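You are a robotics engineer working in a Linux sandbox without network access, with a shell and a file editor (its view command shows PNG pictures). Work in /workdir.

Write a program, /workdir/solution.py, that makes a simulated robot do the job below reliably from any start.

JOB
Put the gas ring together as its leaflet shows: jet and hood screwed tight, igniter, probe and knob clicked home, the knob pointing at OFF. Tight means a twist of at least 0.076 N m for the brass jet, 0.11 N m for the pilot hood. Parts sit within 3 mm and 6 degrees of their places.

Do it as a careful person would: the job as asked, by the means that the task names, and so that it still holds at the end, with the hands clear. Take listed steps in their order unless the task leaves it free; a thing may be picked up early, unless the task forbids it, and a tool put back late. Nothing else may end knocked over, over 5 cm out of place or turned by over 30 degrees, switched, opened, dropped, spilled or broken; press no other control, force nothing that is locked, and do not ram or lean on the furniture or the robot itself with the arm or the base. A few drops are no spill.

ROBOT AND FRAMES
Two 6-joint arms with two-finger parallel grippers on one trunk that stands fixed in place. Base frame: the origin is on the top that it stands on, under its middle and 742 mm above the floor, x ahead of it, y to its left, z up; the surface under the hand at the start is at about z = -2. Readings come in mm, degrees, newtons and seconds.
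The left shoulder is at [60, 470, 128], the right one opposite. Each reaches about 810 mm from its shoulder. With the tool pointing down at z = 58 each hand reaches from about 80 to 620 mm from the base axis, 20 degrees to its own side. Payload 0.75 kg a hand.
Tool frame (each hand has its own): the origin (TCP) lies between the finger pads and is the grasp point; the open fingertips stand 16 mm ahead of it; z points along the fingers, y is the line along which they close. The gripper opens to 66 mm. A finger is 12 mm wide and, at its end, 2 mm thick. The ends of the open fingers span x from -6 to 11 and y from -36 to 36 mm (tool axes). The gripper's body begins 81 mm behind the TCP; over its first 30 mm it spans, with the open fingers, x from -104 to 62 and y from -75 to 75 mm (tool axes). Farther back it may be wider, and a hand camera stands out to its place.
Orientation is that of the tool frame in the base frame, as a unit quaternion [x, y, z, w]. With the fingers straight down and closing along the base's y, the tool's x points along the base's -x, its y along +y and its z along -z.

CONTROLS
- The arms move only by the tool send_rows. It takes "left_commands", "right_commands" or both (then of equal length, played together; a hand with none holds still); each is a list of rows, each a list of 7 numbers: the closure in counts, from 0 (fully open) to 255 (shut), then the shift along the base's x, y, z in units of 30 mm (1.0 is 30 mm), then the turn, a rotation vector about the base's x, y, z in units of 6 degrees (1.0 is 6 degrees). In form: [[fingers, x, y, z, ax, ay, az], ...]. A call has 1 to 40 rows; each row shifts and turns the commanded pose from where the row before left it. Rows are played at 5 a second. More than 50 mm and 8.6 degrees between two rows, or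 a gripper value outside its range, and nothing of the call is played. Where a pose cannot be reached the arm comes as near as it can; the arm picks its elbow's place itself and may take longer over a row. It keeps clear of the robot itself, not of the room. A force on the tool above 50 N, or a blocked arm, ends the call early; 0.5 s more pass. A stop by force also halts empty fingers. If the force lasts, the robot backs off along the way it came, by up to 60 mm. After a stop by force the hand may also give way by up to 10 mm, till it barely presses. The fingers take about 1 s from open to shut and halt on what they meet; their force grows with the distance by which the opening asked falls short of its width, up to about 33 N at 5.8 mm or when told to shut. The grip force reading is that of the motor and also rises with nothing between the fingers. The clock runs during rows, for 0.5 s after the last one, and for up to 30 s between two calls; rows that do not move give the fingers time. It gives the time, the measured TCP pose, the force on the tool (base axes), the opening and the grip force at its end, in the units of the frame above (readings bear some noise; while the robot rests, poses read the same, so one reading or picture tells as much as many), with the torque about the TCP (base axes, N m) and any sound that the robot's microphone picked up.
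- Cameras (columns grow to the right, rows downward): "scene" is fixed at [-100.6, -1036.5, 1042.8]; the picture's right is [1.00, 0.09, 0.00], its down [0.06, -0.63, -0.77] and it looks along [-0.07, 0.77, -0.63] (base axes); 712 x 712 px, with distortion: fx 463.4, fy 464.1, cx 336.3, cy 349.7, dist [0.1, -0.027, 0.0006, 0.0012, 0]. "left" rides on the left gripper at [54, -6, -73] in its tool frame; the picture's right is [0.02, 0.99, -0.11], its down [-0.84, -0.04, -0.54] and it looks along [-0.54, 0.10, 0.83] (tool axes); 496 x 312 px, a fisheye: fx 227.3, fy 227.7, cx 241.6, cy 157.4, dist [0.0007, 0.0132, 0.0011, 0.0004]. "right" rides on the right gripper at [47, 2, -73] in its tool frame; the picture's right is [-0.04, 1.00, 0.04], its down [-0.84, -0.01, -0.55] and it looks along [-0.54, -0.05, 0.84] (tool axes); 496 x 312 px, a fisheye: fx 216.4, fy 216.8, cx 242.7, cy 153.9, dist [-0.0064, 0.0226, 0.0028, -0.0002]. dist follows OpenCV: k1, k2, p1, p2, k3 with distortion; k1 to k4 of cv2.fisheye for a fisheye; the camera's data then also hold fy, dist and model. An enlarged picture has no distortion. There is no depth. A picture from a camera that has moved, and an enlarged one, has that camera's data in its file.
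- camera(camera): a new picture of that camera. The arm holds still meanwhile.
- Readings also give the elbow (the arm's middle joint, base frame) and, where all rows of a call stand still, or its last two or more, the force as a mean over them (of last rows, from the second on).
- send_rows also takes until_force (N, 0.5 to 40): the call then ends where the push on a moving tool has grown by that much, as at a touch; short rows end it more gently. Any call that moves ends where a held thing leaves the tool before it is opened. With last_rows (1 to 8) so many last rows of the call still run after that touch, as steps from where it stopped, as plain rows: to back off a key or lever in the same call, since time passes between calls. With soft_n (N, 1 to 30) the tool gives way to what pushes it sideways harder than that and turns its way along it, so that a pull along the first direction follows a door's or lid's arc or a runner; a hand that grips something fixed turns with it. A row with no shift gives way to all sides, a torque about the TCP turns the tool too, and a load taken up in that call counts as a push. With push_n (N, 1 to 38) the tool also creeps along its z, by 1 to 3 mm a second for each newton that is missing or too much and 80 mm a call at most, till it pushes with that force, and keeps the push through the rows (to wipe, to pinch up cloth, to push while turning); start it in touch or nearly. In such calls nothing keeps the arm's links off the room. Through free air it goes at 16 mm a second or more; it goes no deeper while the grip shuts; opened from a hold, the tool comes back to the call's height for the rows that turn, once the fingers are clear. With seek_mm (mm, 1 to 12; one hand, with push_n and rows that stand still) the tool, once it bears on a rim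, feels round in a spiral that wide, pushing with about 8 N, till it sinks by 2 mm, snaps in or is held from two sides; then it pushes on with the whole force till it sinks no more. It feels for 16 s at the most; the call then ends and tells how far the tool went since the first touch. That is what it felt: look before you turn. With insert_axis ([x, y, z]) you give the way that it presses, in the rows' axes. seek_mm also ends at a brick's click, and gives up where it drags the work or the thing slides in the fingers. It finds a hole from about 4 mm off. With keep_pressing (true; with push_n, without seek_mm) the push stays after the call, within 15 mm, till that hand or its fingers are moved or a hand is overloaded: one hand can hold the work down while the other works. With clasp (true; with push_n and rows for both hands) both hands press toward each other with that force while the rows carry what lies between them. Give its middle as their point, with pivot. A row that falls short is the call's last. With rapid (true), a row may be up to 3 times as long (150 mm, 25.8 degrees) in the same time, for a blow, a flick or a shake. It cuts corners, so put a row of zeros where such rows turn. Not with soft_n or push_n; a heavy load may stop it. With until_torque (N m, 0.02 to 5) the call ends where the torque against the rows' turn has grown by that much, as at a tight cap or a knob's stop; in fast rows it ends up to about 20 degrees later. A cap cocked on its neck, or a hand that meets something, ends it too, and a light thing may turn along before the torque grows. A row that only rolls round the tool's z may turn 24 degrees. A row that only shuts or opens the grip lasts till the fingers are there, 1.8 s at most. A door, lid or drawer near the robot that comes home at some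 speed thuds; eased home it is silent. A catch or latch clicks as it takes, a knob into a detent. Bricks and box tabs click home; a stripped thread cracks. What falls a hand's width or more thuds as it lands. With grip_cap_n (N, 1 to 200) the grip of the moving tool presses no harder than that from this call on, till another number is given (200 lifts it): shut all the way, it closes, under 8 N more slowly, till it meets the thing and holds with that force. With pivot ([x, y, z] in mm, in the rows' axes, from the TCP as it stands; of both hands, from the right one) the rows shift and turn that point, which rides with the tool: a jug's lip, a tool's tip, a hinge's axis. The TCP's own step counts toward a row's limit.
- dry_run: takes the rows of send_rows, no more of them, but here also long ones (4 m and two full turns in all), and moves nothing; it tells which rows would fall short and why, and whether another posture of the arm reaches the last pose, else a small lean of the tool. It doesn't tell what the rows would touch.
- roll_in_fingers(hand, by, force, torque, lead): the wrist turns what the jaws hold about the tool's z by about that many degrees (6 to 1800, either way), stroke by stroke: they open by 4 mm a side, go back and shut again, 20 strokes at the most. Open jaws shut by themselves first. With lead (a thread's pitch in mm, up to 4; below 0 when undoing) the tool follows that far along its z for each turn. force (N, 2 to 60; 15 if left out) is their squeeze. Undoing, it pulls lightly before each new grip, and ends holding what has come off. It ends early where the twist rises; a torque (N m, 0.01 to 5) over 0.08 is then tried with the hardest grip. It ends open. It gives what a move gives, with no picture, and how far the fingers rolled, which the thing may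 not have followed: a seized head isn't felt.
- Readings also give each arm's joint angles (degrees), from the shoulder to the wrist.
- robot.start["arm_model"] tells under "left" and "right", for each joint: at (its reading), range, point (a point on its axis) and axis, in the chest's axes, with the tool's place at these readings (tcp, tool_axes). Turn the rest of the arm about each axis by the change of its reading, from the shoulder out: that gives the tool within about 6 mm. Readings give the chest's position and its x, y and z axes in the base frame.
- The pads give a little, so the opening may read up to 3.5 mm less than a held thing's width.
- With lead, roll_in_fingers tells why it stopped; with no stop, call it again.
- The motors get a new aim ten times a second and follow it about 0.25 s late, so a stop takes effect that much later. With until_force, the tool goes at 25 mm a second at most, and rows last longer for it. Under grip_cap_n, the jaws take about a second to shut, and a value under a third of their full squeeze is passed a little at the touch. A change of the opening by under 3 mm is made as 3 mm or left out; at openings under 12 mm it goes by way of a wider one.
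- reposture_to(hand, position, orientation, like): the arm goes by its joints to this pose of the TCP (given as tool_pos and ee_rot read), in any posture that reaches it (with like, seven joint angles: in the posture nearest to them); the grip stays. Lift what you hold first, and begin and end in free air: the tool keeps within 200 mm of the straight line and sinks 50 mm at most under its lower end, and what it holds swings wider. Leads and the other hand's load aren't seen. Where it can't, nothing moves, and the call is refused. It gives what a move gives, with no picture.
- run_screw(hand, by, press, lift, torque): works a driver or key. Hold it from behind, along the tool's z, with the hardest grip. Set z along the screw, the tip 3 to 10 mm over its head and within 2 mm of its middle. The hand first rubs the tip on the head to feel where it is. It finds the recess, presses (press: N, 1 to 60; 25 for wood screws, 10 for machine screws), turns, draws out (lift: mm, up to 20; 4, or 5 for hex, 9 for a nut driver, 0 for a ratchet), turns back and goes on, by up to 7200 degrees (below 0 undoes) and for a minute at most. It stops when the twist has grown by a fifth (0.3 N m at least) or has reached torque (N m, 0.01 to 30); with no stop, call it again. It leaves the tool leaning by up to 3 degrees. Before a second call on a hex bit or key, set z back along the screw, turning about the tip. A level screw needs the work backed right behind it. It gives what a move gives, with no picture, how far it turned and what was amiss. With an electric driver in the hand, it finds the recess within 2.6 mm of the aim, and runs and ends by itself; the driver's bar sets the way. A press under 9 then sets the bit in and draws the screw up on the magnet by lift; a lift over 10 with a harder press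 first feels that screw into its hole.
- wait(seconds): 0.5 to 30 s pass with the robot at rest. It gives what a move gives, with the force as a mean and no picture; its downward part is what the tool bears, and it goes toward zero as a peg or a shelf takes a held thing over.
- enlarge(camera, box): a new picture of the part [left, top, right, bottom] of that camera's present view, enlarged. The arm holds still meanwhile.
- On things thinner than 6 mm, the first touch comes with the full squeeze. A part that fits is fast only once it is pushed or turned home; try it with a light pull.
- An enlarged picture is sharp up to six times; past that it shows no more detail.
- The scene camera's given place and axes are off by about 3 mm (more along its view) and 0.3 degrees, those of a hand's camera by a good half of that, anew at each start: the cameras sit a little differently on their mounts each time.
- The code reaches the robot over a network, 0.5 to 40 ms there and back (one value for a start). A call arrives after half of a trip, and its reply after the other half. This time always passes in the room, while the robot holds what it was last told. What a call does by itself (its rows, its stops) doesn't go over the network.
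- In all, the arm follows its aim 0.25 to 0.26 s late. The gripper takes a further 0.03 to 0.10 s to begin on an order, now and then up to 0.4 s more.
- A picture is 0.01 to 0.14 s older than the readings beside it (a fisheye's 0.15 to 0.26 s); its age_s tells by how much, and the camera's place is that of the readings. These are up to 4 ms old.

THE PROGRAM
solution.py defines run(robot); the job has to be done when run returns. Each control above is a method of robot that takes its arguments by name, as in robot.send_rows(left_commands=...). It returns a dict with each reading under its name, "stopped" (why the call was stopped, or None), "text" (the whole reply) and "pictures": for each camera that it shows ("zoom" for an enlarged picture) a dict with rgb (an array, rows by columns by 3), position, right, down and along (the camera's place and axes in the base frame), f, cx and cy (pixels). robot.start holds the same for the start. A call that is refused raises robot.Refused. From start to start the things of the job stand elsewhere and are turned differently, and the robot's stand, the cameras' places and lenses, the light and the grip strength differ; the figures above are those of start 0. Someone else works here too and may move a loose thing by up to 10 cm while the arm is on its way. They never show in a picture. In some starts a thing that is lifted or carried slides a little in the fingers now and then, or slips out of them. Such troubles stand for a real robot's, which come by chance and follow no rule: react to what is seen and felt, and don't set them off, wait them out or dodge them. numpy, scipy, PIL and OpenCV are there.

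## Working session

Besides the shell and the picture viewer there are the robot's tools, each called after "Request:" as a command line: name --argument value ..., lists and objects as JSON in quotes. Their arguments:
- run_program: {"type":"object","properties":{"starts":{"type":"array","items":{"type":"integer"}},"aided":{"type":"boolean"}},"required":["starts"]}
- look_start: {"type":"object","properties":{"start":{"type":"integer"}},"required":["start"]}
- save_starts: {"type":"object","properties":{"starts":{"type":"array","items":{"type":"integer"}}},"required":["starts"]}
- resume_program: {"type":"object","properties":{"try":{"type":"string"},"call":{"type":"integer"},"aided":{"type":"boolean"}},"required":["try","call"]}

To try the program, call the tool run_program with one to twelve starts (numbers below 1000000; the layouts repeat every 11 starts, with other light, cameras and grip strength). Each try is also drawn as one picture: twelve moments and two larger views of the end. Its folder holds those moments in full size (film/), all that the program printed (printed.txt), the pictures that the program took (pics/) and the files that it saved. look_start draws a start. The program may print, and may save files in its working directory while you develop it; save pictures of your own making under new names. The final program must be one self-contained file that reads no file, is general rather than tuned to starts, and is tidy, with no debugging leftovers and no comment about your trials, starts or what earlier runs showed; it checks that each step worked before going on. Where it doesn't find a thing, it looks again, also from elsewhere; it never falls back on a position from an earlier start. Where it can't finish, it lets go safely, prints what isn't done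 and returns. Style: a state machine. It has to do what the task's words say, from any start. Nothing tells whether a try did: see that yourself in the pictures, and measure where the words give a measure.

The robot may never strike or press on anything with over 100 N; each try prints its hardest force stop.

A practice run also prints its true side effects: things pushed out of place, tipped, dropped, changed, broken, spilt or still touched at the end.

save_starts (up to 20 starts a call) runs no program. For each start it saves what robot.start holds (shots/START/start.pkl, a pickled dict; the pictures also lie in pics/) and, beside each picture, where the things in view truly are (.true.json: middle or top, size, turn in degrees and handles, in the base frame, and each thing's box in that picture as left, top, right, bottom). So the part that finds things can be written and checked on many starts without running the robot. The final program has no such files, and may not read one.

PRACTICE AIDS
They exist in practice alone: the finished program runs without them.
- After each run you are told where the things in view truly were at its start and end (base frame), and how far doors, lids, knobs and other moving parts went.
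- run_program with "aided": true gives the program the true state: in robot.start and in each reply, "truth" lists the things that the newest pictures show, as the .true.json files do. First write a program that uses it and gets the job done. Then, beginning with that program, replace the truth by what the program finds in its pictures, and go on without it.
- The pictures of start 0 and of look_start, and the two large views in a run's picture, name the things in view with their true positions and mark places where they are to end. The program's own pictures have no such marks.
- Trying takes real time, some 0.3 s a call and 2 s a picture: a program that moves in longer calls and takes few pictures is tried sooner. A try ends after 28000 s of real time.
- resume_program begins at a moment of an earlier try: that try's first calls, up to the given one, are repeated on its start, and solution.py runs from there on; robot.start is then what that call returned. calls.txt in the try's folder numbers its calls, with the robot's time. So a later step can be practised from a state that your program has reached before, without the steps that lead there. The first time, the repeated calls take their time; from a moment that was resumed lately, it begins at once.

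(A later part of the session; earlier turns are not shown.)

```bash
cd /workdir; cat src/a_geom.py src/b_models.py
```

```text
"""Assemble the gas ring with two soft arms.

The program is a state machine (class Job).  It rests on four layers:
models of the parts, edge-based vision that fits these models to pictures,
arms that calibrate themselves against the gas ring's body, and a planner
that picks grasps and paths on a height map of the table.
Lengths are in mm, angles in radians unless a name says otherwise.
"""
import itertools
from collections import Counter, namedtuple
from contextlib import suppress
from functools import cache, cached_property, partial
from operator import attrgetter

import cv2
import numpy as np
from numpy.linalg import inv, norm
from scipy import ndimage
from scipy.optimize import least_squares
from scipy.spatial import ConvexHull
from scipy.spatial.transform import Rotation

DEG = np.pi / 180
UP = np.array([0.0, 0.0, 1.0])


class Trouble(Exception):
    """A step did not work out."""


# ---------------------------------------------------------------- geometry

def turn(axis, angle):
    """Poses (4 x 4) turned about axis 0, 1 or 2; angle may be an array."""
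    T = np.zeros(np.shape(angle) + (4, 4)) + np.eye(4)
    i, j = (axis + 1) % 3, (axis + 2) % 3
    T[..., i, i] = T[..., j, j] = np.cos(angle)
    T[..., j, i] = np.sin(angle)
    T[..., i, j] = -T[..., j, i]
    return T


def rx(degrees):
    return turn(0, np.multiply(degrees, DEG))


def ry(degrees):
    return turn(1, np.multiply(degrees, DEG))


def rz(degrees):
    return turn(2, np.multiply(degrees, DEG))


def shift(x=0.0, y=0.0, z=0.0):
    T = np.eye(4)
    T[:3, 3] = x, y, z
    return T


def exp(x):
    """The pose for a shift and a rotation vector."""
    T = shift(*x[:3])
    T[:3, :3] = cv2.Rodrigues(np.array(x[3:], float))[0]
    return T


def log(T):
    return np.r_[T[:3, 3], Rotation.from_matrix(T[:3, :3]).as_rotvec()]


def apply(T, points):
    """Points (n x 3) carried by one pose or by a stack of poses."""
    return np.asarray(points) @ np.swapaxes(T[..., :3, :3], -1, -2) + T[..., None, :3, 3]


def angle_deg(a, b):
    return np.arccos(np.clip(np.sum(a * b, -1), -1, 1)) / DEG


def level(T):
    """The pose set upright."""
    return shift(*T[:3, 3]) @ turn(2, np.arctan2(T[1, 0], T[0, 0]))


WORLD = np.eye(4)
DOWN = ry(180)

# -------------------------------------------------------------- kinematics

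UPPER_ARM = (59.55, 0.0, 300.0)
FOREARM = 300.0
HAND = 199.72
LOWER_LIMITS = np.array([-170, -90, 30, -120, 20, -168]) * DEG
UPPER_LIMITS = np.array([170, 66, 165, 120, 122, 168]) * DEG


def links(shoulder, q):
    """Elbow frame and tool pose for joint angles q (..., 6)."""
    q = np.moveaxis(np.asarray(q), -1, 0)
    elbow = shift(*shoulder) @ turn(2, q[0]) @ turn(1, q[1]) @ shift(*UPPER_ARM) @ turn(1, q[2] - np.pi / 2)
    wrist = elbow @ shift(FOREARM) @ turn(0, q[3]) @ turn(1, q[4]) @ turn(0, q[5])
    return elbow, wrist @ shift(HAND) @ ry(90)


def solve(shoulder, T):
    """Joint angles (elbow up) for tool poses; a pose out of reach gives a straight elbow."""
    w = T[..., :3, 3] - HAND * T[..., :3, 2] - shoulder
    a, b, d = norm(UPPER_ARM), FOREARM, norm(w, axis=-1)
    kink = np.arctan2(UPPER_ARM[0], UPPER_ARM[2])
    q0 = np.arctan2(w[..., 1], w[..., 0])
    q1 = np.arccos(w[..., 2] / d) - kink - np.arccos(np.clip((a * a + d * d - b * b) / (2 * a * d), -1, 1))
    q2 = kink + np.arccos(np.clip((d * d - a * a - b * b) / (2 * a * b), -1, 1))
    M = turn(1, np.pi / 2 - q1 - q2) @ turn(2, -q0) @ T @ ry(-90)
    return np.stack([q0, q1, q2, np.arctan2(M[..., 1, 0], -M[..., 2, 0]),
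                     np.arccos(np.clip(M[..., 0, 0], -1, 1)), np.arctan2(M[..., 0, 1], M[..., 0, 2])], -1)


def jacobian(shoulder, q):
    """Shift and turn of the tool (base axes) for each joint."""
    T = links(shoulder, q)[1]
    D = (links(shoulder, q + 1e-6 * np.eye(6))[1] - T) / 1e-6
    W = D[:, :3, :3] @ T[:3, :3].T
    return np.vstack([D[:, :3, 3].T, W[:, 2, 1], W[:, 0, 2], W[:, 1, 0]])
# ------------------------------------------------------------------ shapes

def circle(radius, z, n, centre=(0, 0)):
    a = np.arange(n) * 2 * np.pi / n
    return np.c_[centre[0] + radius * np.cos(a), centre[1] + radius * np.sin(a), z + 0 * a]


def rectangle(a, b, z):
    return np.array([[a, b, z], [-a, b, z], [-a, -b, z], [a, -b, z]], float)


def box(xs, ys, zs):
    return np.array(list(itertools.product(xs, ys, zs)), float)


class Shape:
    """A rigid thing: samples of its edges and round outlines, and its convex solids."""

    def __init__(self, *hulls):
        self.edges = np.zeros((0, 6))  # point, direction
        self.limbs = np.zeros((0, 9))  # centre, axis, radius, taper, side
        self.hulls = list(hulls)

    def line(self, a, b, n):
        step = np.subtract(b, a)
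        t = (np.arange(n)[:, None] + 0.7) / (n + 0.4)
        self.edges = np.vstack([self.edges, np.c_[a + t * step, 0 * t + step / norm(step)]])

    def loop(self, corners, n):
        for a, b in zip(corners, np.roll(corners, -1, 0)):
            self.line(a, b, n)

    def ring(self, radius, z, n, centre=(0, 0)):
        self.edges = np.vstack([self.edges, np.c_[circle(radius, z, n, centre), np.cross(UP, circle(1, 0, n))]])

    def rod(self, a, b, r0, r1, n):
        step = np.subtract(b, a)
        for t, side in itertools.product((np.arange(n) + 0.5) / max(n, 1), (-1, 1)):
            limb = [*(a + t * step), *(step / norm(step)), r0 + t * (r1 - r0), (r1 - r0) / norm(step), side]
            self.limbs = np.vstack([self.limbs, limb])

    def lathe(self, profile, n, centre=(0, 0)):
        slopes = np.arctan2(*np.diff(profile, axis=0).T)
        for (radius, z), bend in zip(profile, [1, *abs(np.diff(slopes)), 1]):
            if bend > 23 * DEG:  # a gentler one shows no edge
                self.ring(radius, z, n, centre)
        for (r0, z0), (r1, z1) in zip(profile, profile[1:]):
            self.rod((*centre, z0), (*centre, z1), r0, r1, int((z1 - z0) / 2.6))
        self.hulls.append(np.vstack([circle(radius, z, 20, centre) for radius, z in profile]))

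    def prism(self, low, high, n, m):
        self.loop(low, n)
        self.loop(high, n)
        for a, b in zip(low, high):
            self.line(a, b, m)
        self.hulls.append(np.vstack([low, high]))

    def join(self, other, T):
        """Add another shape, carried (and perhaps scaled) by T."""
        scale = norm(T[:3, 0])
        R = T[:3, :3].T / scale
        e, m = other.edges, other.limbs
        self.edges = np.vstack([self.edges, np.c_[apply(T, e[:, :3]), e[:, 3:] @ R]])
        self.limbs = np.vstack([self.limbs, np.c_[apply(T, m[:, :3]), m[:, 3:6] @ R, m[:, 6] * scale, m[:, 7:]]])
        self.hulls += [apply(T, hull) for hull in other.hulls]
        return self

    def scaled(self, scale):
        return Shape().join(self, np.diag([scale, scale, scale, 1]))

    @cached_property
    def planes(self):
        return [np.unique(np.round(ConvexHull(hull).equations, 5), axis=0) for hull in self.hulls]

    @cached_property
    def corners(self):
        return np.vstack(self.hulls)

    @cached_property
    def middle(self):
        return (self.corners.min(0) + self.corners.max(0)) / 2

    @cached_property
    def radius(self):
        return norm(self.corners - self.middle, axis=1).max()

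    def skin(self, spacing):
        """Points on the surface, about that far apart."""
        points = [self.corners]
        for hull in self.hulls:
            for triangle in hull[ConvexHull(hull).simplices]:
                n = int(2 * np.ptp(triangle, axis=0).max() / spacing) + 1
                points.append(np.array([(i, j, n - i - j) for i in range(n + 1) for j in range(n + 1 - i)]) @ triangle / n)
        points = np.vstack(points)
        return points[np.unique(np.round(points / spacing), axis=0, return_index=True)[1]]

    def outline(self, eye):
        """Points and directions of all edges as seen from the eye, and which of them exist."""
        centre, axis, radius, taper, side = np.split(self.limbs, [3, 6, 7, 8], axis=1)
        height = ((eye - centre) * axis).sum(1, keepdims=True)
        out = eye - centre - height * axis
        distance = norm(out, axis=1, keepdims=True) + 1e-9
        c = np.clip((radius + taper * height) / distance, -1, 1)
        normal = (c * out + side * np.sqrt(1 - c * c) * np.cross(axis, out)) / distance
        return (np.vstack([self.edges[:, :3], centre + radius * normal]),
                np.vstack([self.edges[:, 3:], axis + taper * normal]),
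                np.r_[np.ones(len(self.edges), bool), abs(c[:, 0]) < 0.9])

    def holds(self, points, grow):
        return np.any([(points @ planes[:, :3].T + planes[:, 3] < grow).all(1) for planes in self.planes], axis=0)

    def hides(self, eye, points, grow):
        hidden = np.zeros(len(points), bool)
        for planes in self.planes:
            slope = (points - eye) @ planes[:, :3].T + 1e-9
            t = (grow - planes[:, :3] @ eye - planes[:, 3]) / slope
            hidden |= np.where(slope < 0, t, 0).max(1, initial=0) < np.where(slope > 0, t, 1).min(1, initial=1)
        return hidden


# The gas ring at its nominal size.  Each thing's origin is the middle of its
# foot; the body's is on the burner's axis, with x toward the knob.
DECK = 32.0
BUSH = 21.97
SPINDLE = (128.07, -18.71)
PEG = 38.45
SOCKETS = [rz(a) @ shift(100, 0, DECK) for a in (45, 135, 225, 315)]


def body_shape():
    s = Shape()
    s.lathe([(40.25, 0), (40.25, 3.6), (38.37, 5.7)], 48)
    s.prism(rectangle(11.96, 11.96, 5.7), rectangle(11.96, 11.96, 13.13), 6, 1)
    s.loop(rectangle(10.82, 10.82, 14.78), 6)
    s.hulls.append(np.vstack([rectangle(11.96, 11.96, 13.13), rectangle(10.82, 10.82, 14.78)]))
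    s.lathe([(3.58, 14.78), (3.58, 21.5), (2.6, 22.27)], 8)
    for x in (-BUSH, BUSH):
        s.lathe([(6.71, 5.7), (6.71, 14.96)], 20, (x, -BUSH))
        s.ring(4.29, 14.96, 10, (x, -BUSH))
    for socket in shift(z=-DECK) @ SOCKETS:
        s.prism(apply(socket, rectangle(11.65, 8.85, 0)), apply(socket, rectangle(11.65, 8.85, 16.75)), 7, 5)
    s.lathe([(13.03, 0), (13.03, 3.64)], 32, SPINDLE)
    s.lathe([(3.68, 3.64), (3.68, 14.5), (2.58, 15.55)], 8, SPINDLE)
    for x in (-1.43, 1.43):
        s.line((SPINDLE[0] + x, 0.46, 0), (SPINDLE[0] + x, 21.84, 0), 8)
    rim = rectangle(126.15, 93.4, -4.5) + (32.65, 0, 0)
    for a, b in zip(rim, np.roll(rim, -1, 0)):
        s.rod(a, b, 4.5, 4.5, 14)
    s.hulls.append(np.vstack([rim + 4.49 * UP, box((-98, 163.3), (-97.9, 97.9), (-4.5, -DECK))]))
    return Shape().join(s, shift(z=DECK))


def turned_shape(bore, *profile):
    s = Shape()
    s.lathe(profile, 32)
    s.ring(bore, 0, 32)
    return s


def knob_mark():
    s = Shape()
    for y in (-1.45, 1.45):
        s.line((4, y, 21.85), (15.8, y, 21.85), 10)
    return s


def head_holes():
    s = Shape()
    for centre in circle(8.1, 0, 12)[:, :2]:
        s.ring(0.88, 18.05, 6, centre)
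    return s


def pin_shape():
    s = Shape()
    s.lathe([(3.0, 0), (3.0, 6.43)], 12)
    s.lathe([(5.8, 6.43), (5.8, 38.1), (3.8, 42.2)], 20)
    s.lathe([(1.88, 42.2), (1.14, 53.5)], 8)
    return s


def collar_shape():
    s = Shape()
    s.prism(rectangle(16.82, 16.82, 0), rectangle(16.82, 16.82, 37.2), 10, 8)
    for z in (0, 37.2):
        s.loop(rectangle(13.67, 13.67, z), 8)
    return s


def dish_shape():
    s = Shape()
    for radius, z, n in ((77.43, 22.4, 90), (74.58, 22.4, 90), (43.89, 9.53, 60), (40.96, 9.53, 60)):
        s.ring(radius, z, n)
    wall = box((74.8, 77.4), (0,), (1, 22.3))
    floor = np.array([(41.5, 0, 0), (41.5, 0, 6), (75, 0, 10), (75, 0, 1)])
    for section, a in itertools.product((wall, floor), range(0, 360, 20)):
        s.hulls.append(np.vstack(apply(rz([a, a + 20]), section)))
    return s


def cross_shape():
    s = Shape(box((-12, 12), (-12, 12), (0, 5.8)))
    for T in rz([0, 90, 180, 270]):
        s.lathe([(12.6, 8.9), (12.6, 16.74)], 20, PEG * T[:2, 0])
        s.lathe([(7.37, 16.74), (7.37, 23.67), (6.09, 25.26)], 16, PEG * T[:2, 0])
        s.hulls.append(apply(T, box((16, 28), (-6, 6), (6, 16.3))))
        for y, z in itertools.product((-6, 6), (6, 16.3)):
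            s.line(*apply(T, [(16.5, y, z), (27, y, z)]), 3)
    s.lathe([(17.6, 5.8), (17.6, 15.0), (15.2, 17.2)], 32)
    s.lathe([(8.3, 17.2), (8.3, 36.3)], 16)
    s.lathe([(2.7, 36.3), (2.7, 41.6), (1.77, 42.6)], 8)
    return s


def support_shape():
    s = Shape()
    s.prism(rectangle(7.45, 4.54, 0), rectangle(7.45, 4.54, 72.7), 0, 12)
    s.loop(rectangle(7.45, 4.54, 0), 10)
    side = np.array([(7.45, 0, 72.7), (7.45, 0, 83.5), (3.95, 0, 87), (-48.7, 0, 87), (-48.7, 0, 81.1), (-7.45, 0, 72.7)])
    faces = [side + (0, y, 0) for y in (-4.54, 4.54)]
    for k, (along, across) in enumerate(((2, 4), (1, 6), (9, 6), (2, 10), (8, 6))):
        for face in faces:
            s.line(face[k], face[k + 1], along)
        s.line(side[k] - (0, 3.6, 0), side[k] + (0, 3.6, 0), across)
    s.hulls.append(np.vstack(faces))
    return s


FINGER = np.vstack([box((-6, 11), (0, 2.5), (16,)), box((-11, 15), (1, 10), (0,)),
                    box((-27, 30), (3.8, 29), (-45,)), box((-20, 20), (5.3, 32), (-69,))])
PALM = Shape(box((-18, 20), (-78, 78), (-69, -95)), box((-118, -35), (-26, 26), (-92, -137)),
             box((-36, 30), (-30, 30), (-95, -230)), box((20, 70), (-22, 22), (-60, -100)))


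def finger_shape(opening):
    return Shape(*[(FINGER + (0, opening / 2, 0)) * (1, side, 1) for side in (-1, 1)])


@cache
def hand_skin(opening):
    """Points on the hand, set forward by a margin."""
    return np.vstack([finger_shape(opening).skin(5) + UP, PALM.skin(11) + 6 * UP])


@cache
def palm_sweep(way):
    """Points round the space that the palm goes through as the hand comes in by that far."""
    return Shape(*[np.vstack([hull, hull - way * UP]) for hull in PALM.hulls]).skin(13) + 6 * UP


# ---------------------------------------------------------- kinds of parts

PAD = np.array([0.0, 0.0, 10.0])  # where the fingertips hold a part (tool frame)
TILTS = range(-50, 51, 10)


def pinch(point, heading, tilt):
    """The tool's pose on a part; a tilt above 0 lifts the camera's side."""
    return shift(*point) @ rz(heading) @ ry(tilt) @ DOWN @ shift(*-PAD)


def tip_drop(tilt):
    """How high the pads must be for the fingertips to clear the surface."""
    return 2 + np.max(apply(ry(tilt), FINGER[:4] - PAD)[:, 2])


def lying_grasps(z, heading, width, depth, cost=4):
    """Grasps of a part that lies on its side; a corner of the fingertips goes that far past its axis."""
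    grasps = []
    for tilt in (-140, -130, -90, -50, -40, 40, 50, 90, 130, 140):
        grasp, side = pinch((0, 0, z), 0, tilt), -np.sign(tilt)
        excess = np.max(side * apply(grasp, FINGER[:4])[:, 0]) - depth
        grasps.append((rz(heading) @ shift(-side * max(excess, 0)) @ grasp, width, cost))
    return grasps


def round_grasps(width, height, least=0.0, headings=(0,)):
    """Grasps across a low part, from above, from below and from the side: (pose, width, cost)."""
    grasps = []
    for heading, tilt in itertools.product(headings, TILTS):
        z = max(least, tip_drop(tilt))
        grasps.append((pinch((0, 0, z), heading, tilt), width, 0))
        grasps.append((pinch((0, 0, height - z), heading, tilt + 180), width, 1))
    return grasps + [grasp for heading in headings for grasp in lying_grasps(0.7 * height, heading, width, width / 2 - 2)]


def pin_grasps():
    upright = [(pinch((0, 0, z), 0, tilt), 11.6, cost) for tilt in TILTS for z, cost in ((22, 0), (30, 0.5))]
    return upright + [grasp for z in (11, 19, 27, 34) for grasp in lying_grasps(z, 0, 11.6, 4.4, 4 + abs(z - 25) / 4)]


def support_grasps():
    """Low grasps from which the camera sees the foot cost least."""
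    shape, foot, grasps = support_shape(), box((-7.45, 7.45), (0,), (0,)), []
    for heading, tilt, (z, cost) in itertools.product((0, 180), TILTS, ((48, 0), (58, 1), (70, 2.5))):
        eyes = apply(pinch((0, 0, z), heading, [tilt - 8, tilt, tilt + 8]), [(50, 0, -73)])[:, 0]
        blind = sum(shape.hides(eye, foot, -0.1).all() for eye in eyes)
        grasps.append((pinch((0, 0, z), heading, tilt), 9.1, cost + 2.5 * blind))
    for heading, (z, cost) in itertools.product((90, 270), ((46, 4), (60, 5), (28, 8), (10, 12))):
        grasps += lying_grasps(z, heading, 14.9, 3.3, cost)
    for heading, (z, width) in itertools.product((90, 270), ((0, 10.1), (12, 7.7))):
        grasps += [(shift(-28, 0, 82) @ ry(-84) @ grasp, width, 30) for grasp, _, _ in lying_grasps(z, heading, width, 3.3)]
    for heading, z in itertools.product((0, 180), (48, 66)):
        grasps += lying_grasps(z, heading, 9.1, 5.5, 6)
    for heading, tilt, point in itertools.product((0, 180), range(0, 360, 15), ((0, 0, 10), (0, 0, 48), (0, 0, 80), (-28, 0, 82))):
        grasps.append((pinch(point, heading, tilt), 9.1, 24))
    return grasps


# Ranges of log(red / green), log(blue / green) and log(green), less those of the table.
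TABLE = (-0.09, -0.08, -1.2), (0.075, 0.075, 0.8)
CREAM = (0.15, -0.42, -0.8), (0.68, 0.1, 2)  # the body's enamel and the wooden rack
BRIGHT = (-0.05, -0.5, 0.25), (0.7, 0.35, 2)  # the enamel, also where it is overexposed
BRASS = (0.1, -2, -0.7), (0.75, -0.2, 2)
COPPER = (0.4, -2, -1.6), (2, -0.12, 0.4)
RED = (0.65, -0.6, -2), (3, 0.6, 1)


def grey(darkest, brightest):
    return (0.06, -0.16, darkest), (0.45, 0.4, brightest)


class Kind:
    """A sort of part.

    opening: of the jaws on the way to it.  depth: how far it slides on after
    the first touch.  hover: the height over its seat from which it is let down.
    proud: how high it may stand before it is fastened.  catch: from how far aside
    its chamfer leads it in.  wiggle: the degrees by which it is twisted where it
    sticks.  folds: its symmetry about z.  rests: the ways it can lie.
    marks: fine edges, tried at each spin.
    """

    def __init__(self, scale, name, shape, colour, grasps, opening, depth, hover,
                 proud=0, catch=3, wiggle=3, folds=24, rests=rx([0, 180, 90]), marks=Shape(), spins=(0,)):
        self.name, self.colour, self.opening, self.catch, self.wiggle = name, colour, opening, catch, wiggle
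        self.shape = shape.scaled(scale)
        self.marked = shape.scaled(scale).join(marks.scaled(scale), WORLD)
        self.depth, self.hover, self.proud = depth * scale, hover * scale, proud * scale
        self.entered = 0.6 * self.proud + 0.4 * self.depth  # lower than this over its seat, it has found its way in
        self.turns, self.spins = rz(np.arange(folds) * 360 / folds), rz(spins)
        self.grasps, self.widths, self.costs = (np.array(column, float) for column in zip(*grasps))
        self.grasps[:, :3, 3] += (scale - 1) * apply(self.grasps, [PAD])[:, 0]
        self.widths *= scale
        self.rests = [shift(z=-apply(R, self.shape.corners)[:, 2].min()) @ R for R in rests]
        self.skin = self.shape.skin(6)
        core = np.vstack([0.4 * hull.mean(0) + 0.6 * hull for hull in self.shape.hulls if np.ptp(hull[:, 0]) > 8 * scale])
        self.core = core[np.linspace(0, len(core) - 1, 14).astype(int)]

    @property
    def round(self):
        return len(self.turns) > 4

    def attitudes(self, rest, step=10):
        """The headings of a way of lying that give different outlines."""
        span = 360 if abs(rest[2, 2]) < 0.9 else 1 if self.round or len(self.spins) > 1 else 360 // len(self.turns)
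        return rz(range(0, span, step)) @ shift(*-apply(rest, [self.shape.middle])[0, :2]) @ rest

    def nearest(self, pose, other):
        """Of the poses that look like pose, the one that is turned least from the other."""
        alike = pose @ self.turns
        return alike[(alike[:, :3, 0] @ other[:3, 0]).argmax()]

    def nearest_grasp(self, grasp):
        """The listed grasp that is most like one that has slid or swung: (index, pose)."""
        listed = self.turns[:, None] @ self.grasps
        gaps = norm(apply(listed - grasp, FINGER), axis=-1).mean(-1)
        best = np.unravel_index(gaps.argmin(), gaps.shape)
        return best[1], listed[best]


def make_kinds(scale):
    kind = partial(Kind, scale)
    pin = dict(shape=pin_shape(), grasps=pin_grasps(), opening=25, depth=7.4, hover=22, proud=2.5, wiggle=15, rests=rx([0, 90]))
    kinds = [
        kind("jet", turned_shape(4.75, (8.3, 0), (8.8, 1.3), (8.8, 12.7), (6.14, 15.1)), BRASS, round_grasps(17.6, 15.1, 9.5),
             opening=36, depth=7.5, hover=22, proud=4.5),
        kind("igniter", colour=grey(-0.1, 2), **pin),
        kind("probe", colour=COPPER, **pin),
        kind("collar", collar_shape(), ((0.02, -0.16, -3), (0.45, 0.4, 0.7)), round_grasps(33.6, 37.2, 30),
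             opening=52, depth=9.1, hover=66, catch=1, folds=4, rests=rx([0, 90])),
        kind("dish", dish_shape(), grey(-3, 0.4), [(pinch((0, y, 19.5), 0, t), 2.9, 0) for y in (-76, 76) for t in (-10, 0, 10)],
             opening=18, depth=5.7, hover=76, rests=[WORLD]),
        kind("cross", cross_shape(), ((0.09, -2, -1), (0.6, 0.4, 0.7)),
             [(pinch((0, 0, 26 + abs(t) / 12), 45, t), 16.6, 0) for t in TILTS],
             opening=32, depth=5.8, hover=30, folds=4, rests=[WORLD]),
        kind("head", turned_shape(9, (12.6, 0), (14.15, 4.2), (14.15, 14.7), (12.23, 17.8)), grey(-0.9, 0.6),
             round_grasps(28.2, 17.8, 9), opening=44, depth=8.5, hover=23, marks=head_holes(), spins=range(-15, 15, 5)),
        kind("hood", turned_shape(3.85, (11.05, 0), (11.05, 11.15), (8.42, 13.8)), grey(-0.3, 2), round_grasps(22.1, 13.8, 8.7),
             opening=38, depth=10, hover=25, proud=3.8),
        kind("support", support_shape(), grey(-3, 0.05), support_grasps(),
             opening=25, depth=16.7, hover=31, folds=1, rests=[*rx([0, 90, -90]), *ry([90, -63])]),
        kind("knob", turned_shape(5.1, (17.7, 0), (16.28, 19.6)), RED, round_grasps(34.2, 21, 11, range(0, 360, 15)),
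             opening=52, depth=11.9, hover=26, proud=7, folds=1, marks=knob_mark(), spins=range(0, 360, 3)),
    ]
    return {kind.name: kind for kind in kinds}
```

```bash
cd /workdir; cat src/c_vision.py
```

```text
# ------------------------------------------------------------------ vision

# score: the share of a shape's visible edges that the picture bears out; samples: how many points those edges have.
Fit = namedtuple("Fit", "pose score samples information")
SCORE = attrgetter("score")


def spread(pose, shifts, degrees, frame=None):
    """Covariance, in a thing's own axes, of its errors along and about the axes of a frame (upright by default)."""
    T = inv(pose) @ (shift(*pose[:3, 3]) if frame is None else frame)
    A = np.kron(np.eye(2), T[:3, :3])
    A[:3, 3:] = np.cross(T[:3, 3], T[:3, :3].T).T
    A *= np.r_[shifts, np.multiply(degrees, DEG)]
    return A @ A.T


def consensus(pose, fits):
    """The mean score and pose of fits near a pose; what they hardly show stays in doubt."""
    weights = [12] + [fit.samples for fit in fits]
    change = np.average([np.zeros(6)] + [log(inv(pose) @ fit.pose) for fit in fits], 0, weights)
    return np.average([0.44] + [fit.score for fit in fits], 0, weights), pose @ exp(change)


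def direction(normals):
    """Which of the twelve edge maps belongs to each normal in a picture."""
    return np.round(np.arctan2(normals[..., 1], normals[..., 0]) * 12 / np.pi).astype(int) % 12


def disc(radius):
    return cv2.getStructuringElement(cv2.MORPH_ELLIPSE, (2 * radius + 1,) * 2)


def camera_pose(data):
    T = shift(*data["position"])
    T[:3, :3] = Rotation.from_matrix(np.c_[data["right"], data["down"], data["along"]]).as_matrix()
    return T


class Picture:
    """An enlarged (pinhole) picture of a hand camera."""

    def __init__(self, data, arm):
        self.arm, self.camera_read = arm, camera_pose(data)
        self.f, self.centre = data["f"], np.array([data["cx"], data["cy"]])
        self.rgb = data["rgb"]
        self.fingers = finger_shape(arm.width)
        self.update()

    def blank(self, shape, pose):
        """Treat a held thing like the fingers, as hiding what lies behind it."""
        self.fingers = Shape(*self.fingers.hulls).join(shape, inv(self.tool) @ pose)

    def smooth(self):
        return cv2.GaussianBlur(self.rgb.astype(np.float32) + 25, (0, 0), 0.8)

    def update(self):
        """Take the camera's pose from the arm's present calibration."""
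        arm = self.arm
        self.tool = arm.tool_at(solve(arm.shoulder, self.camera_read @ inv(arm.given_mount)))
        self.camera = self.tool @ arm.mount
        self.view = inv(self.camera)

    def project(self, points):
        X = apply(self.view, points)
        return self.f * X[..., :2] / np.maximum(X[..., 2:], 1e-3) + self.centre

    def shows(self, points, screens=()):
        """Which points lie in the picture and are hidden neither by the fingers nor by a (shape, pose) screen."""
        pixels = self.project(points)
        shown = (pixels > 3).all(1) & (pixels < np.array(self.rgb.shape[1::-1]) - 4).all(1)
        for shape, pose in [(self.fingers, self.tool), *screens]:
            back = inv(pose)
            shown[shown] = ~shape.hides((back @ self.camera)[:3, 3], apply(back, points[shown]), 0.4)
        return shown

    def samples(self, shape, pose, screens=()):
        """The visible edge points of a shape, their pixels and their normals in the picture."""
        eye = (inv(pose) @ self.camera)[:3, 3]
        points, directions, seen = shape.outline(eye)
        pixels = self.project(apply(pose, points))
        tangents = self.project(apply(pose, points + 0.01 * directions)) - pixels
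        length = norm(tangents, axis=1)
        seen &= length * norm(points - eye, axis=1) > 0.002 * self.f
        seen[seen] = ~shape.hides(eye, points[seen], -0.08)
        seen[seen] = self.shows(apply(pose, points[seen]), screens)
        return points[seen], pixels[seen], tangents[seen, ::-1] * (-1, 1) / length[seen, None]

    def edges_near(self, pixels, normals, reach):
        """Offsets and strengths of the picture's edges along each normal."""
        steps = np.arange(-reach - 2, reach + 3)
        smooth, colour = self.smooth(), 0
        for aside in range(-2, 3):
            at = (pixels + aside * normals[:, ::-1] * (1, -1))[:, None] + steps[:, None] * normals[:, None]
            colour += cv2.remap(smooth, at.astype(np.float32), None, cv2.INTER_LINEAR, borderMode=cv2.BORDER_REPLICATE)
        contrast = norm(np.log(colour[:, 3:-1] / colour[:, 1:-3]), axis=2)
        slope = norm(colour[:, 2:] - colour[:, :-2], axis=2)
        a, b, c = slope[:, :-2], slope[:, 1:-1], slope[:, 2:]
        peak = (b > a) & (b >= c) & (contrast > 0.05)
        offsets = steps[2:-2] + np.where(peak, 0.5 * (a - c) / np.minimum(a - 2 * b + c, -1e-9), 0)
        return offsets, peak * contrast ** 2 / (contrast ** 2 + 0.15 ** 2)

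    def fit(self, shape, prior, covariance, start=None, screens=(), reach=12):
        """Draw a shape's edges onto the picture's, by soft matches that are narrowed step by step."""
        pose, pull = prior if start is None else start, inv(covariance)
        stages = ((reach, reach / np.array([2, 2, 3, 3, 4])), (6, (2.5, 2, 1.5, 1.5, 1.2)), (3, (1, 0.9, 0.8, 0.8)))
        for span, sigmas in stages:
            points, pixels, normals = self.samples(shape, pose, screens)
            if len(points) < 8:
                return Fit(prior, 0.0, 0, pull)
            offsets, strength = self.edges_near(pixels, normals, span)
            for sigma in sigmas:
                gaps = offsets - ((self.project(apply(pose, points)) - pixels) * normals).sum(1, keepdims=True)
                match = strength * np.exp(-0.5 * (gaps / sigma) ** 2)
                total = match.sum(1) + 1e-9
                weight = total / (total + 0.15)
                T = self.view @ pose
                X = apply(T, points)
                slope = (np.c_[normals, -(normals * X[:, :2]).sum(1) / X[:, 2]] * self.f / X[:, 2:]) @ T[:3, :3]
                J = np.c_[slope, np.cross(points, slope)] / sigma
                information = J.T @ (J * weight[:, None]) + pull
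                push = J.T @ (weight * (match * gaps).sum(1) / total / sigma) - pull @ log(inv(prior) @ pose)
                pose = pose @ exp(np.linalg.solve(information, push))
        return Fit(pose, weight.sum() / (len(weight) + 4), len(weight), information)

    CELL = 3

    @cached_property
    def edge_maps(self):
        """Coarse maps of edge strength, from 0 to 255, for twelve directions."""
        gx, gy = (cv2.Sobel(np.log(self.smooth()), cv2.CV_32F, i, 1 - i) / 4 for i in (1, 0))
        a, b, power = (gx * gx - gy * gy).sum(2), 2 * (gx * gy).sum(2), (gx * gx + gy * gy).sum(2) + 1e-9
        maps = []
        for k in np.arange(12, dtype=np.float32) * np.pi / 6:
            edge = np.maximum((a * np.cos(k) + b * np.sin(k)) / power, 0) ** 3 * power / (power + 0.12 ** 2)
            edge = cv2.dilate(edge, np.ones((self.CELL, self.CELL)))[::self.CELL, ::self.CELL]
            maps.append(cv2.GaussianBlur(edge, (0, 0), 0.7))
        return np.round(255 * np.array(maps)).astype(np.uint8)

    @cached_property
    def tints(self):
        """Coarse maps of log(red / green), log(blue / green) and log(green)."""
        levels = np.log(cv2.GaussianBlur(self.rgb.astype(np.float32) + 10, (0, 0), 1.3))[::self.CELL, ::self.CELL]
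        return np.dstack([levels[..., ::2] - levels[..., 1:2], levels[..., 1]])

    def cells(self, points):
        """Rows and columns of points in the coarse maps."""
        pixels = np.clip(np.round(self.project(points) / self.CELL), 0, np.array(self.tints.shape[1::-1]) - 1).astype(int)
        return pixels[..., 1], pixels[..., 0]

    def beside(self, hulls):
        """A coarse map of where neither one of these solids nor the picture's border is."""
        mask = np.zeros(self.tints.shape[:2], np.uint8)
        mask[1:-1, 1:-1] = 1
        for hull in hulls:
            corners = np.clip(self.project(hull) / self.CELL, -9000, 9000)
            if apply(self.view, hull)[:, 2].min() > 0:
                cv2.fillConvexPoly(mask, cv2.convexHull(corners.astype(np.int32)), 0)
        return mask > 0

    @cached_property
    def clear(self):
        return self.beside([apply(self.tool, hull[:12]) for hull in self.fingers.hulls])

    def coloured(self, colour, cells=...):
        tints = self.tints[cells] - self.arm.table_tint
        return ((tints > colour[0]) & (tints < colour[1])).all(-1) & self.clear[cells]

    def share(self, colour, points):
        """How many of the points (..., n, 3) have that colour."""
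        return self.coloured(colour, self.cells(points)).mean(-1)

    def halo(self, points, margin=4.0):
        """Points just outside the outline that these points have in the picture."""
        ray = points.mean(0) - self.camera[:3, 3]
        ways = np.cross(ray, circle(1, 0, 14) @ self.camera[:3, :3].T)
        ways /= norm(ways, axis=1, keepdims=True)
        return points[(points @ ways.T).argmax(0)] + margin * ways

    def vote(self, shape, pose, shifts, screens=()):
        """The best of these shifts of a shape by its outline: (score, pose)."""
        points, _, normals = self.samples(shape, shift(*shifts.mean(0)) @ pose, screens)
        some = slice(None, None, len(points) // 150 + 1)
        directions = direction(normals[some])
        at = self.cells(apply(pose, points[some]) + shifts[:, None])
        votes = (self.edge_maps[directions, *at] * self.clear[at]).sum(1) / 255 / (len(directions) + 10)
        return votes.max(), shift(*shifts[votes.argmax()]) @ pose

    def search(self, shape, poses, reach_mm, screens=()):
        """Slide a shape's outlines over the picture; gives (score, pose) for each pose, the best first."""
        r = min(int(reach_mm * self.f / norm((poses[0] - self.camera)[:3, 3]) / self.CELL) + 1, 90)
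        maps = np.pad(self.edge_maps / np.float32(255), ((0, 0), (r, r + 1), (r, r + 1)))
        found = []
        for pose in poses:
            _, pixels, normals = self.samples(shape, pose, screens)
            votes = np.zeros((2 * r + 1, 2 * r + 1), np.float32)
            for (x, y), k in zip(np.round(pixels / self.CELL).astype(int), direction(normals)):
                votes += maps[k, y:y + 2 * r + 1, x:x + 2 * r + 1]
            step = (np.array(np.unravel_index(votes.argmax(), votes.shape))[::-1] - r) * self.CELL
            depth = apply(self.view @ pose, [shape.middle])[0, 2]
            found.append((votes.max() / (len(pixels) + 10), shift(*self.camera[:3, :2] @ step * depth / self.f) @ pose))
        return sorted(found, key=lambda item: -item[0])

    def match(self, kind, guesses, reach_mm, shifts, degrees, frame=None, screens=()):
        """The best fit of a part near some guesses, of which the first is the likeliest."""
        poses = [guess @ spin for guess in guesses for spin in kind.spins]
        first = self.search(kind.marked, poses[:len(kind.spins)], reach_mm, screens)[:2]
        others = self.search(kind.marked, poses[len(kind.spins):], reach_mm, screens)[:3 + len(guesses) // 5] if len(guesses) > 1 else []
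        fits = []
        for k, (_, start) in enumerate(first + others):
            prior = min(poses, key=lambda pose: norm((pose - start)[:, :3]) + abs((self.view @ (pose - start))[2, 3]))
            fit = self.fit(kind.marked, prior, spread(prior, shifts, degrees, frame), start, screens, 9)
            fits.append((fit.score + 0.03 * (k < len(first)), fit))
        best = max(fits, key=lambda item: item[0])[1]
        if kind.round:
            spin = inv(best.pose) @ guesses[0]
            best = best._replace(pose=best.pose @ turn(2, np.arctan2(spin[1, 0] - spin[0, 1], spin[0, 0] + spin[1, 1])))
        return best

    def likeness(self, points, other, moved, play):
        """How well the edges at some points agree with those that another picture has within play of the moved points."""
        steps = np.arange(-play, play + 0.1, 0.5)
        a = np.sqrt(self.edge_maps[:, *self.cells(points[None])] / 255)
        b = np.sqrt(other.edge_maps[:, *other.cells(moved + box(steps, steps, (0,))[:, None])] / 255)
        a, b = a - a.mean(0), b - b.mean(0)
        return ((a * b).sum((0, 2)) / (norm(a) * norm(b, axis=(0, 2)) + 1e-9)).max()

    def detail(self, points):
        """Pixels per mm on some points; 0 where the picture does not show them."""
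        X = apply(self.view, points).mean(0)
        return (self.clear[self.cells(points)].mean() > 0.7) * self.f / np.sqrt(norm(X) * abs(X[2]))


def table_tint(pictures):
    """The table is the greenest large thing in view."""
    tints = np.vstack([picture.tints[picture.clear] for picture in pictures])
    rough = np.median(tints[tints[:, 0] < np.percentile(tints[:, 0], 20)], axis=0)
    return np.median(tints[abs(tints - rough)[:, :2].max(1) < 0.06], axis=0)


def best_pictures(pictures, points, count):
    """The pictures that show some points best, each from another place."""
    rays = [picture.camera[:3, 3] - points.mean(0) for picture in pictures]
    merits = [picture.detail(points) * np.sqrt(abs(ray[2]) / norm(ray)) for picture, ray in zip(pictures, rays)]
    chosen = []
    for i in np.argsort(merits)[::-1]:
        if merits[i] > max(0.5, 0.45 * max(merits)) and all(norm(rays[i] - rays[k]) > 20 for k in chosen):
            chosen.append(i)
    return [pictures[i] for i in chosen[:count]]


def locate(picture, shape, guess, reach_mm):
    """Fit a large shape whose pose is known only roughly."""
    poses = [guess @ rz(a) @ shift(z=z) for a in range(-9, 10, 3) for z in (-14, 0, 14)]
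    starts = [pose for _, pose in picture.search(shape, poses, reach_mm)[:3]]
    for _ in range(2):
        best = max((picture.fit(shape, T, spread(T, [20] * 3, [8] * 3)) for T in starts), key=SCORE)
        starts = [best.pose]
    return best


def find_body(shape, pictures):
    """The best fit of the body, a bright cream box on the green table, in pictures of uncalibrated cameras."""
    deck = box(np.linspace(-86, 152, 8), (-86, -48, 48, 86), (DECK,))
    around = np.vstack([box((-120, 185), (-85, -30, 30, 85), (15,)), box((-85, -25, 32, 90, 150), (-120, 120), (15,))])
    headings, guesses = rz(range(0, 180, 10)), []
    for picture in pictures:
        grid = box(range(40, 620, 15), picture.tool[1, 3] + np.arange(-450, 451, 15), (0,))
        merits = np.array([sum(picture.share(colour, apply(T, points) + grid[:, None])
                               for colour, points in ((CREAM, deck), (BRIGHT, deck), (TABLE, around))) for T in headings])
        for _ in range(2):
            i, k = np.unravel_index(merits.argmax(), merits.shape)
            guesses.append((merits.max(), picture, shift(*grid[k]) @ headings[i]))
            merits[:, norm(grid - grid[k], axis=1) < 70] = 0
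    best = Fit(WORLD, 0.0, 0, None)
    for _, picture, pose in sorted(guesses, key=lambda guess: -guess[0])[:12]:
        middle = pose @ shift(32.6)
        fit = max((locate(picture, shape, T, 50) for T in middle @ rz([-10, 10, 170, 190]) @ shift(-32.6)), key=SCORE)
        fit = max((locate(picture, shape, T, 8) for T in fit.pose @ rz([0, 90, 180, 270])), key=SCORE)
        near = norm((fit.pose - picture.camera)[:3, 3]) < 520 and fit.pose[2, 2] > 0.97
        print("   guess", np.array([_, fit.score, near]), fit.pose[:3, 3])  #DBG
        best = max(best, fit, key=SCORE) if near else best
        if best.score > 0.68:
            break
    return best


PATCH = box(range(-24, 24, 2), range(-24, 24, 2), (0,))


def candidates(kind, pictures, patches, attitudes, grounds, tinted):
    """Places on some patches with the colour and outline of a part: (votes, pose, picture), the best first.

    tinted is the share of the part that may be off its colour, as metal is where it mirrors the table.
    """
    hits = []
    for patch in patches:
        for picture in best_pictures(pictures, patch + PATCH[::35] + kind.shape.middle * UP, 3):
            if not picture.share(kind.colour, apply(shift(*patch) @ attitudes[0], kind.core) + PATCH[::5, None]).any():
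                continue
            for pose in shift(*patch) @ attitudes:
                shifts = PATCH[picture.share(kind.colour, apply(pose, kind.core) + PATCH[:, None]) + tinted > 0.85]
                halos = picture.halo(apply(pose, kind.shape.corners)) + shifts[:, None]
                shifts = shifts[sum(picture.share(colour, halos) for colour in grounds) > 0.25]
                if len(shifts):
                    hits.append((*picture.vote(kind.shape, pose, shifts), picture))
    return sorted(hits, key=lambda hit: -hit[0])


def confirm(kind, pose, pictures, grounds, tinted, screens):
    """Try a part's pose on those pictures in which nothing hides it; gives their scores and a better pose."""
    scores = []
    for picture in pictures:
        if picture.shows(apply(pose, kind.core), screens).mean() < 0.6:
            continue
        start = picture.search(kind.shape, [pose], 5, screens)[0][1]
        fit = picture.fit(kind.shape, pose, spread(pose, (5, 5, 0.5), (0.5, 0.5, 5)), start, screens, 6)
        pose = fit.pose if fit.score > 0.4 else pose
        halo = picture.halo(apply(fit.pose, kind.shape.corners))
        scores.append(fit.score * min(1, tinted + picture.share(kind.colour, apply(fit.pose, kind.core)))
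                      * min(1, 0.55 + 0.6 * sum(picture.share(colour, halo) for colour in grounds)))
    return scores, pose


def detect(kind, pictures, patches, attitudes, grounds, tinted, screens, tries):
    """Look for a kind of part that lies on surfaces of some colours; gives (score, pose) for each place."""
    found, tried = [], []
    for _, pose, picture in candidates(kind, pictures, patches, attitudes, grounds, tinted):
        fresh = sum(norm(pose[:3, 3] - other) < 14 for other in tried) < 2
        if len(found) < tries and fresh and picture.shows(apply(pose, kind.core), screens).mean() > 0.6:
            tried.append(pose[:3, 3])
            views = [picture, *best_pictures(pictures, apply(pose, kind.shape.corners), 3)[::-1]]
            scores, pose = confirm(kind, pose, views, grounds, tinted, screens)
            found.append((sum(scores) / max(len(scores), 2.2), pose))
    return found


def hunt(kind, pictures, places, known, buried):
    """Look for a large dark part that lies in any way at one of many places; gives (score, pose), the best first.

    Each swarm of poses is narrowed down to the one that best fills a patch of the part's colour beside
    the known solids, with its edges along those of the pictures.  buried tells where no part can be.
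    """
    colours, lines = [], []
    for picture in pictures:
        warmth = (picture.tints - picture.arm.table_tint) @ (1, -1, 0)  # high for wood and enamel
        dark, glinting = picture.coloured(kind.colour) & (warmth < 0.37), picture.coloured(grey(0, 0.5)) & (warmth < 0.15)
        likeness = ndimage.grey_dilation(np.maximum(dark, 0.3 * glinting, dtype=np.float32), footprint=disc(1))
        shown = picture.clear & picture.beside([])
        colours.append(ndimage.gaussian_filter(np.where(likeness, likeness * picture.beside(known), -1), 1.5) * shown)
        lines.append(ndimage.gaussian_filter(ndimage.maximum_filter(picture.edge_maps, (1, 3, 3)), (0, 1.5, 1.5)) * shown)

    def filled(points):
        votes = np.array([chart[picture.cells(points)] for chart, picture in zip(colours, pictures)])
        return np.where(buried(points), -1, votes.sum(0) / (abs(votes).sum(0) + 1))

    def outlined(points, further):
        votes = []
        for chart, picture in zip(lines, pictures):
            tangents = picture.project(further) - picture.project(points)
            votes.append(chart[direction(tangents[..., ::-1] * (-1, 1)), *picture.cells(points)].mean(-1) / 255)
        return np.sort(votes, axis=0)[-3:].mean(0)

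    rng, edges = np.random.default_rng(0), kind.shape.edges[::3]
    inside = np.vstack([rng.dirichlet([0.1] * len(hull), 24) @ hull for hull in kind.shape.hulls])
    outside = (inside[::4, None] + box((-14, 14), (-12, 12), (-14, 14))).reshape(-1, 3)
    likely = places[np.argsort(filled(places))[-len(places) // 50:]]
    shares, found = np.ones(len(likely)), []
    for _ in range(40):
        centres, turns = rng.normal(rng.choice(likely, 1000, p=shares / shares.sum()), 6), Rotation.random(1000, rng)
        for step in 14 * 0.85 ** np.arange(20):
            poses = np.tile(WORLD, (len(centres), 1, 1))
            poses[:, :3, :3], poses[:, :3, 3] = turns.as_matrix(), centres - turns.apply(inside.mean(0))
            scores = (filled(apply(poses, inside)).mean(1) - np.maximum(filled(apply(poses, outside)), 0).mean(1)
                      + 1.5 * outlined(apply(poses, edges[:, :3]), apply(poses, edges[:, :3] + edges[:, 3:])))
            best = np.argsort(scores)[-10:].repeat(15)
            centres = rng.normal(centres[best], step / 2)
            turns = Rotation.from_rotvec(rng.normal(0, step / 30, centres.shape)) * turns[best]
        found.append((scores.max(), poses[scores.argmax()]))
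        shares[norm(likely - centres[-1], axis=1) < 100] /= 3
    found.sort(key=lambda item: -item[0])
    return [(score, pose) for k, (score, pose) in enumerate(found)
            if all(norm(apply(pose - other, kind.core), axis=1).max() > 8 for _, other in found[:k])]


def settle(kind, guess, pictures, screens):
    """Find from near pictures how a part lies at about the place of a guess, level or leaning: (score, pose)."""
    place = np.r_[apply(guess, [kind.shape.middle])[0, :2], apply(guess, kind.shape.corners)[:, 2].min()]
    rests = kind.rests + [guess] * all(rest[2, :3] @ guess[2, :3] < 0.95 for rest in kind.rests)
    leans = [exp([0, 0, 0, *axis]) for ring in range(1 + int(kind.shape.radius / 25))
             for axis in circle(15 * DEG * ring, 0, max(6 * ring, 1))]
    options = []
    for rest, first in itertools.product(rests, range(len(pictures))):
        poses = (np.array(leans)[:, None] @ kind.attitudes(rest)).reshape(-1, 4, 4)
        poses[:, :3, 3] += place - apply(poses, kind.shape.corners).min(1) * UP
        for _, pose in pictures[first].search(kind.shape, poses, 16, screens)[:2]:
            record = []
            for k in range(2 * len(pictures)):
                fit = pictures[(first + k) % len(pictures)].match(kind, [pose], 9 - k, [6 - k] * 3, [8 - k] * 3, screens=screens)
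                jump = norm(apply(fit.pose - pose, kind.core), axis=1).mean()  # small where the pictures agree
                record.append((fit.score / (1 + (jump / 6) ** 3), fit.samples))
                pose = fit.pose if fit.score > 0.3 else pose
            scores, samples = np.transpose(record[len(pictures):])
            options.append(((scores - 0.35) @ samples, scores @ samples / (samples.sum() + 10), pose))
    return max(options, key=lambda option: option[0])[1:]
```

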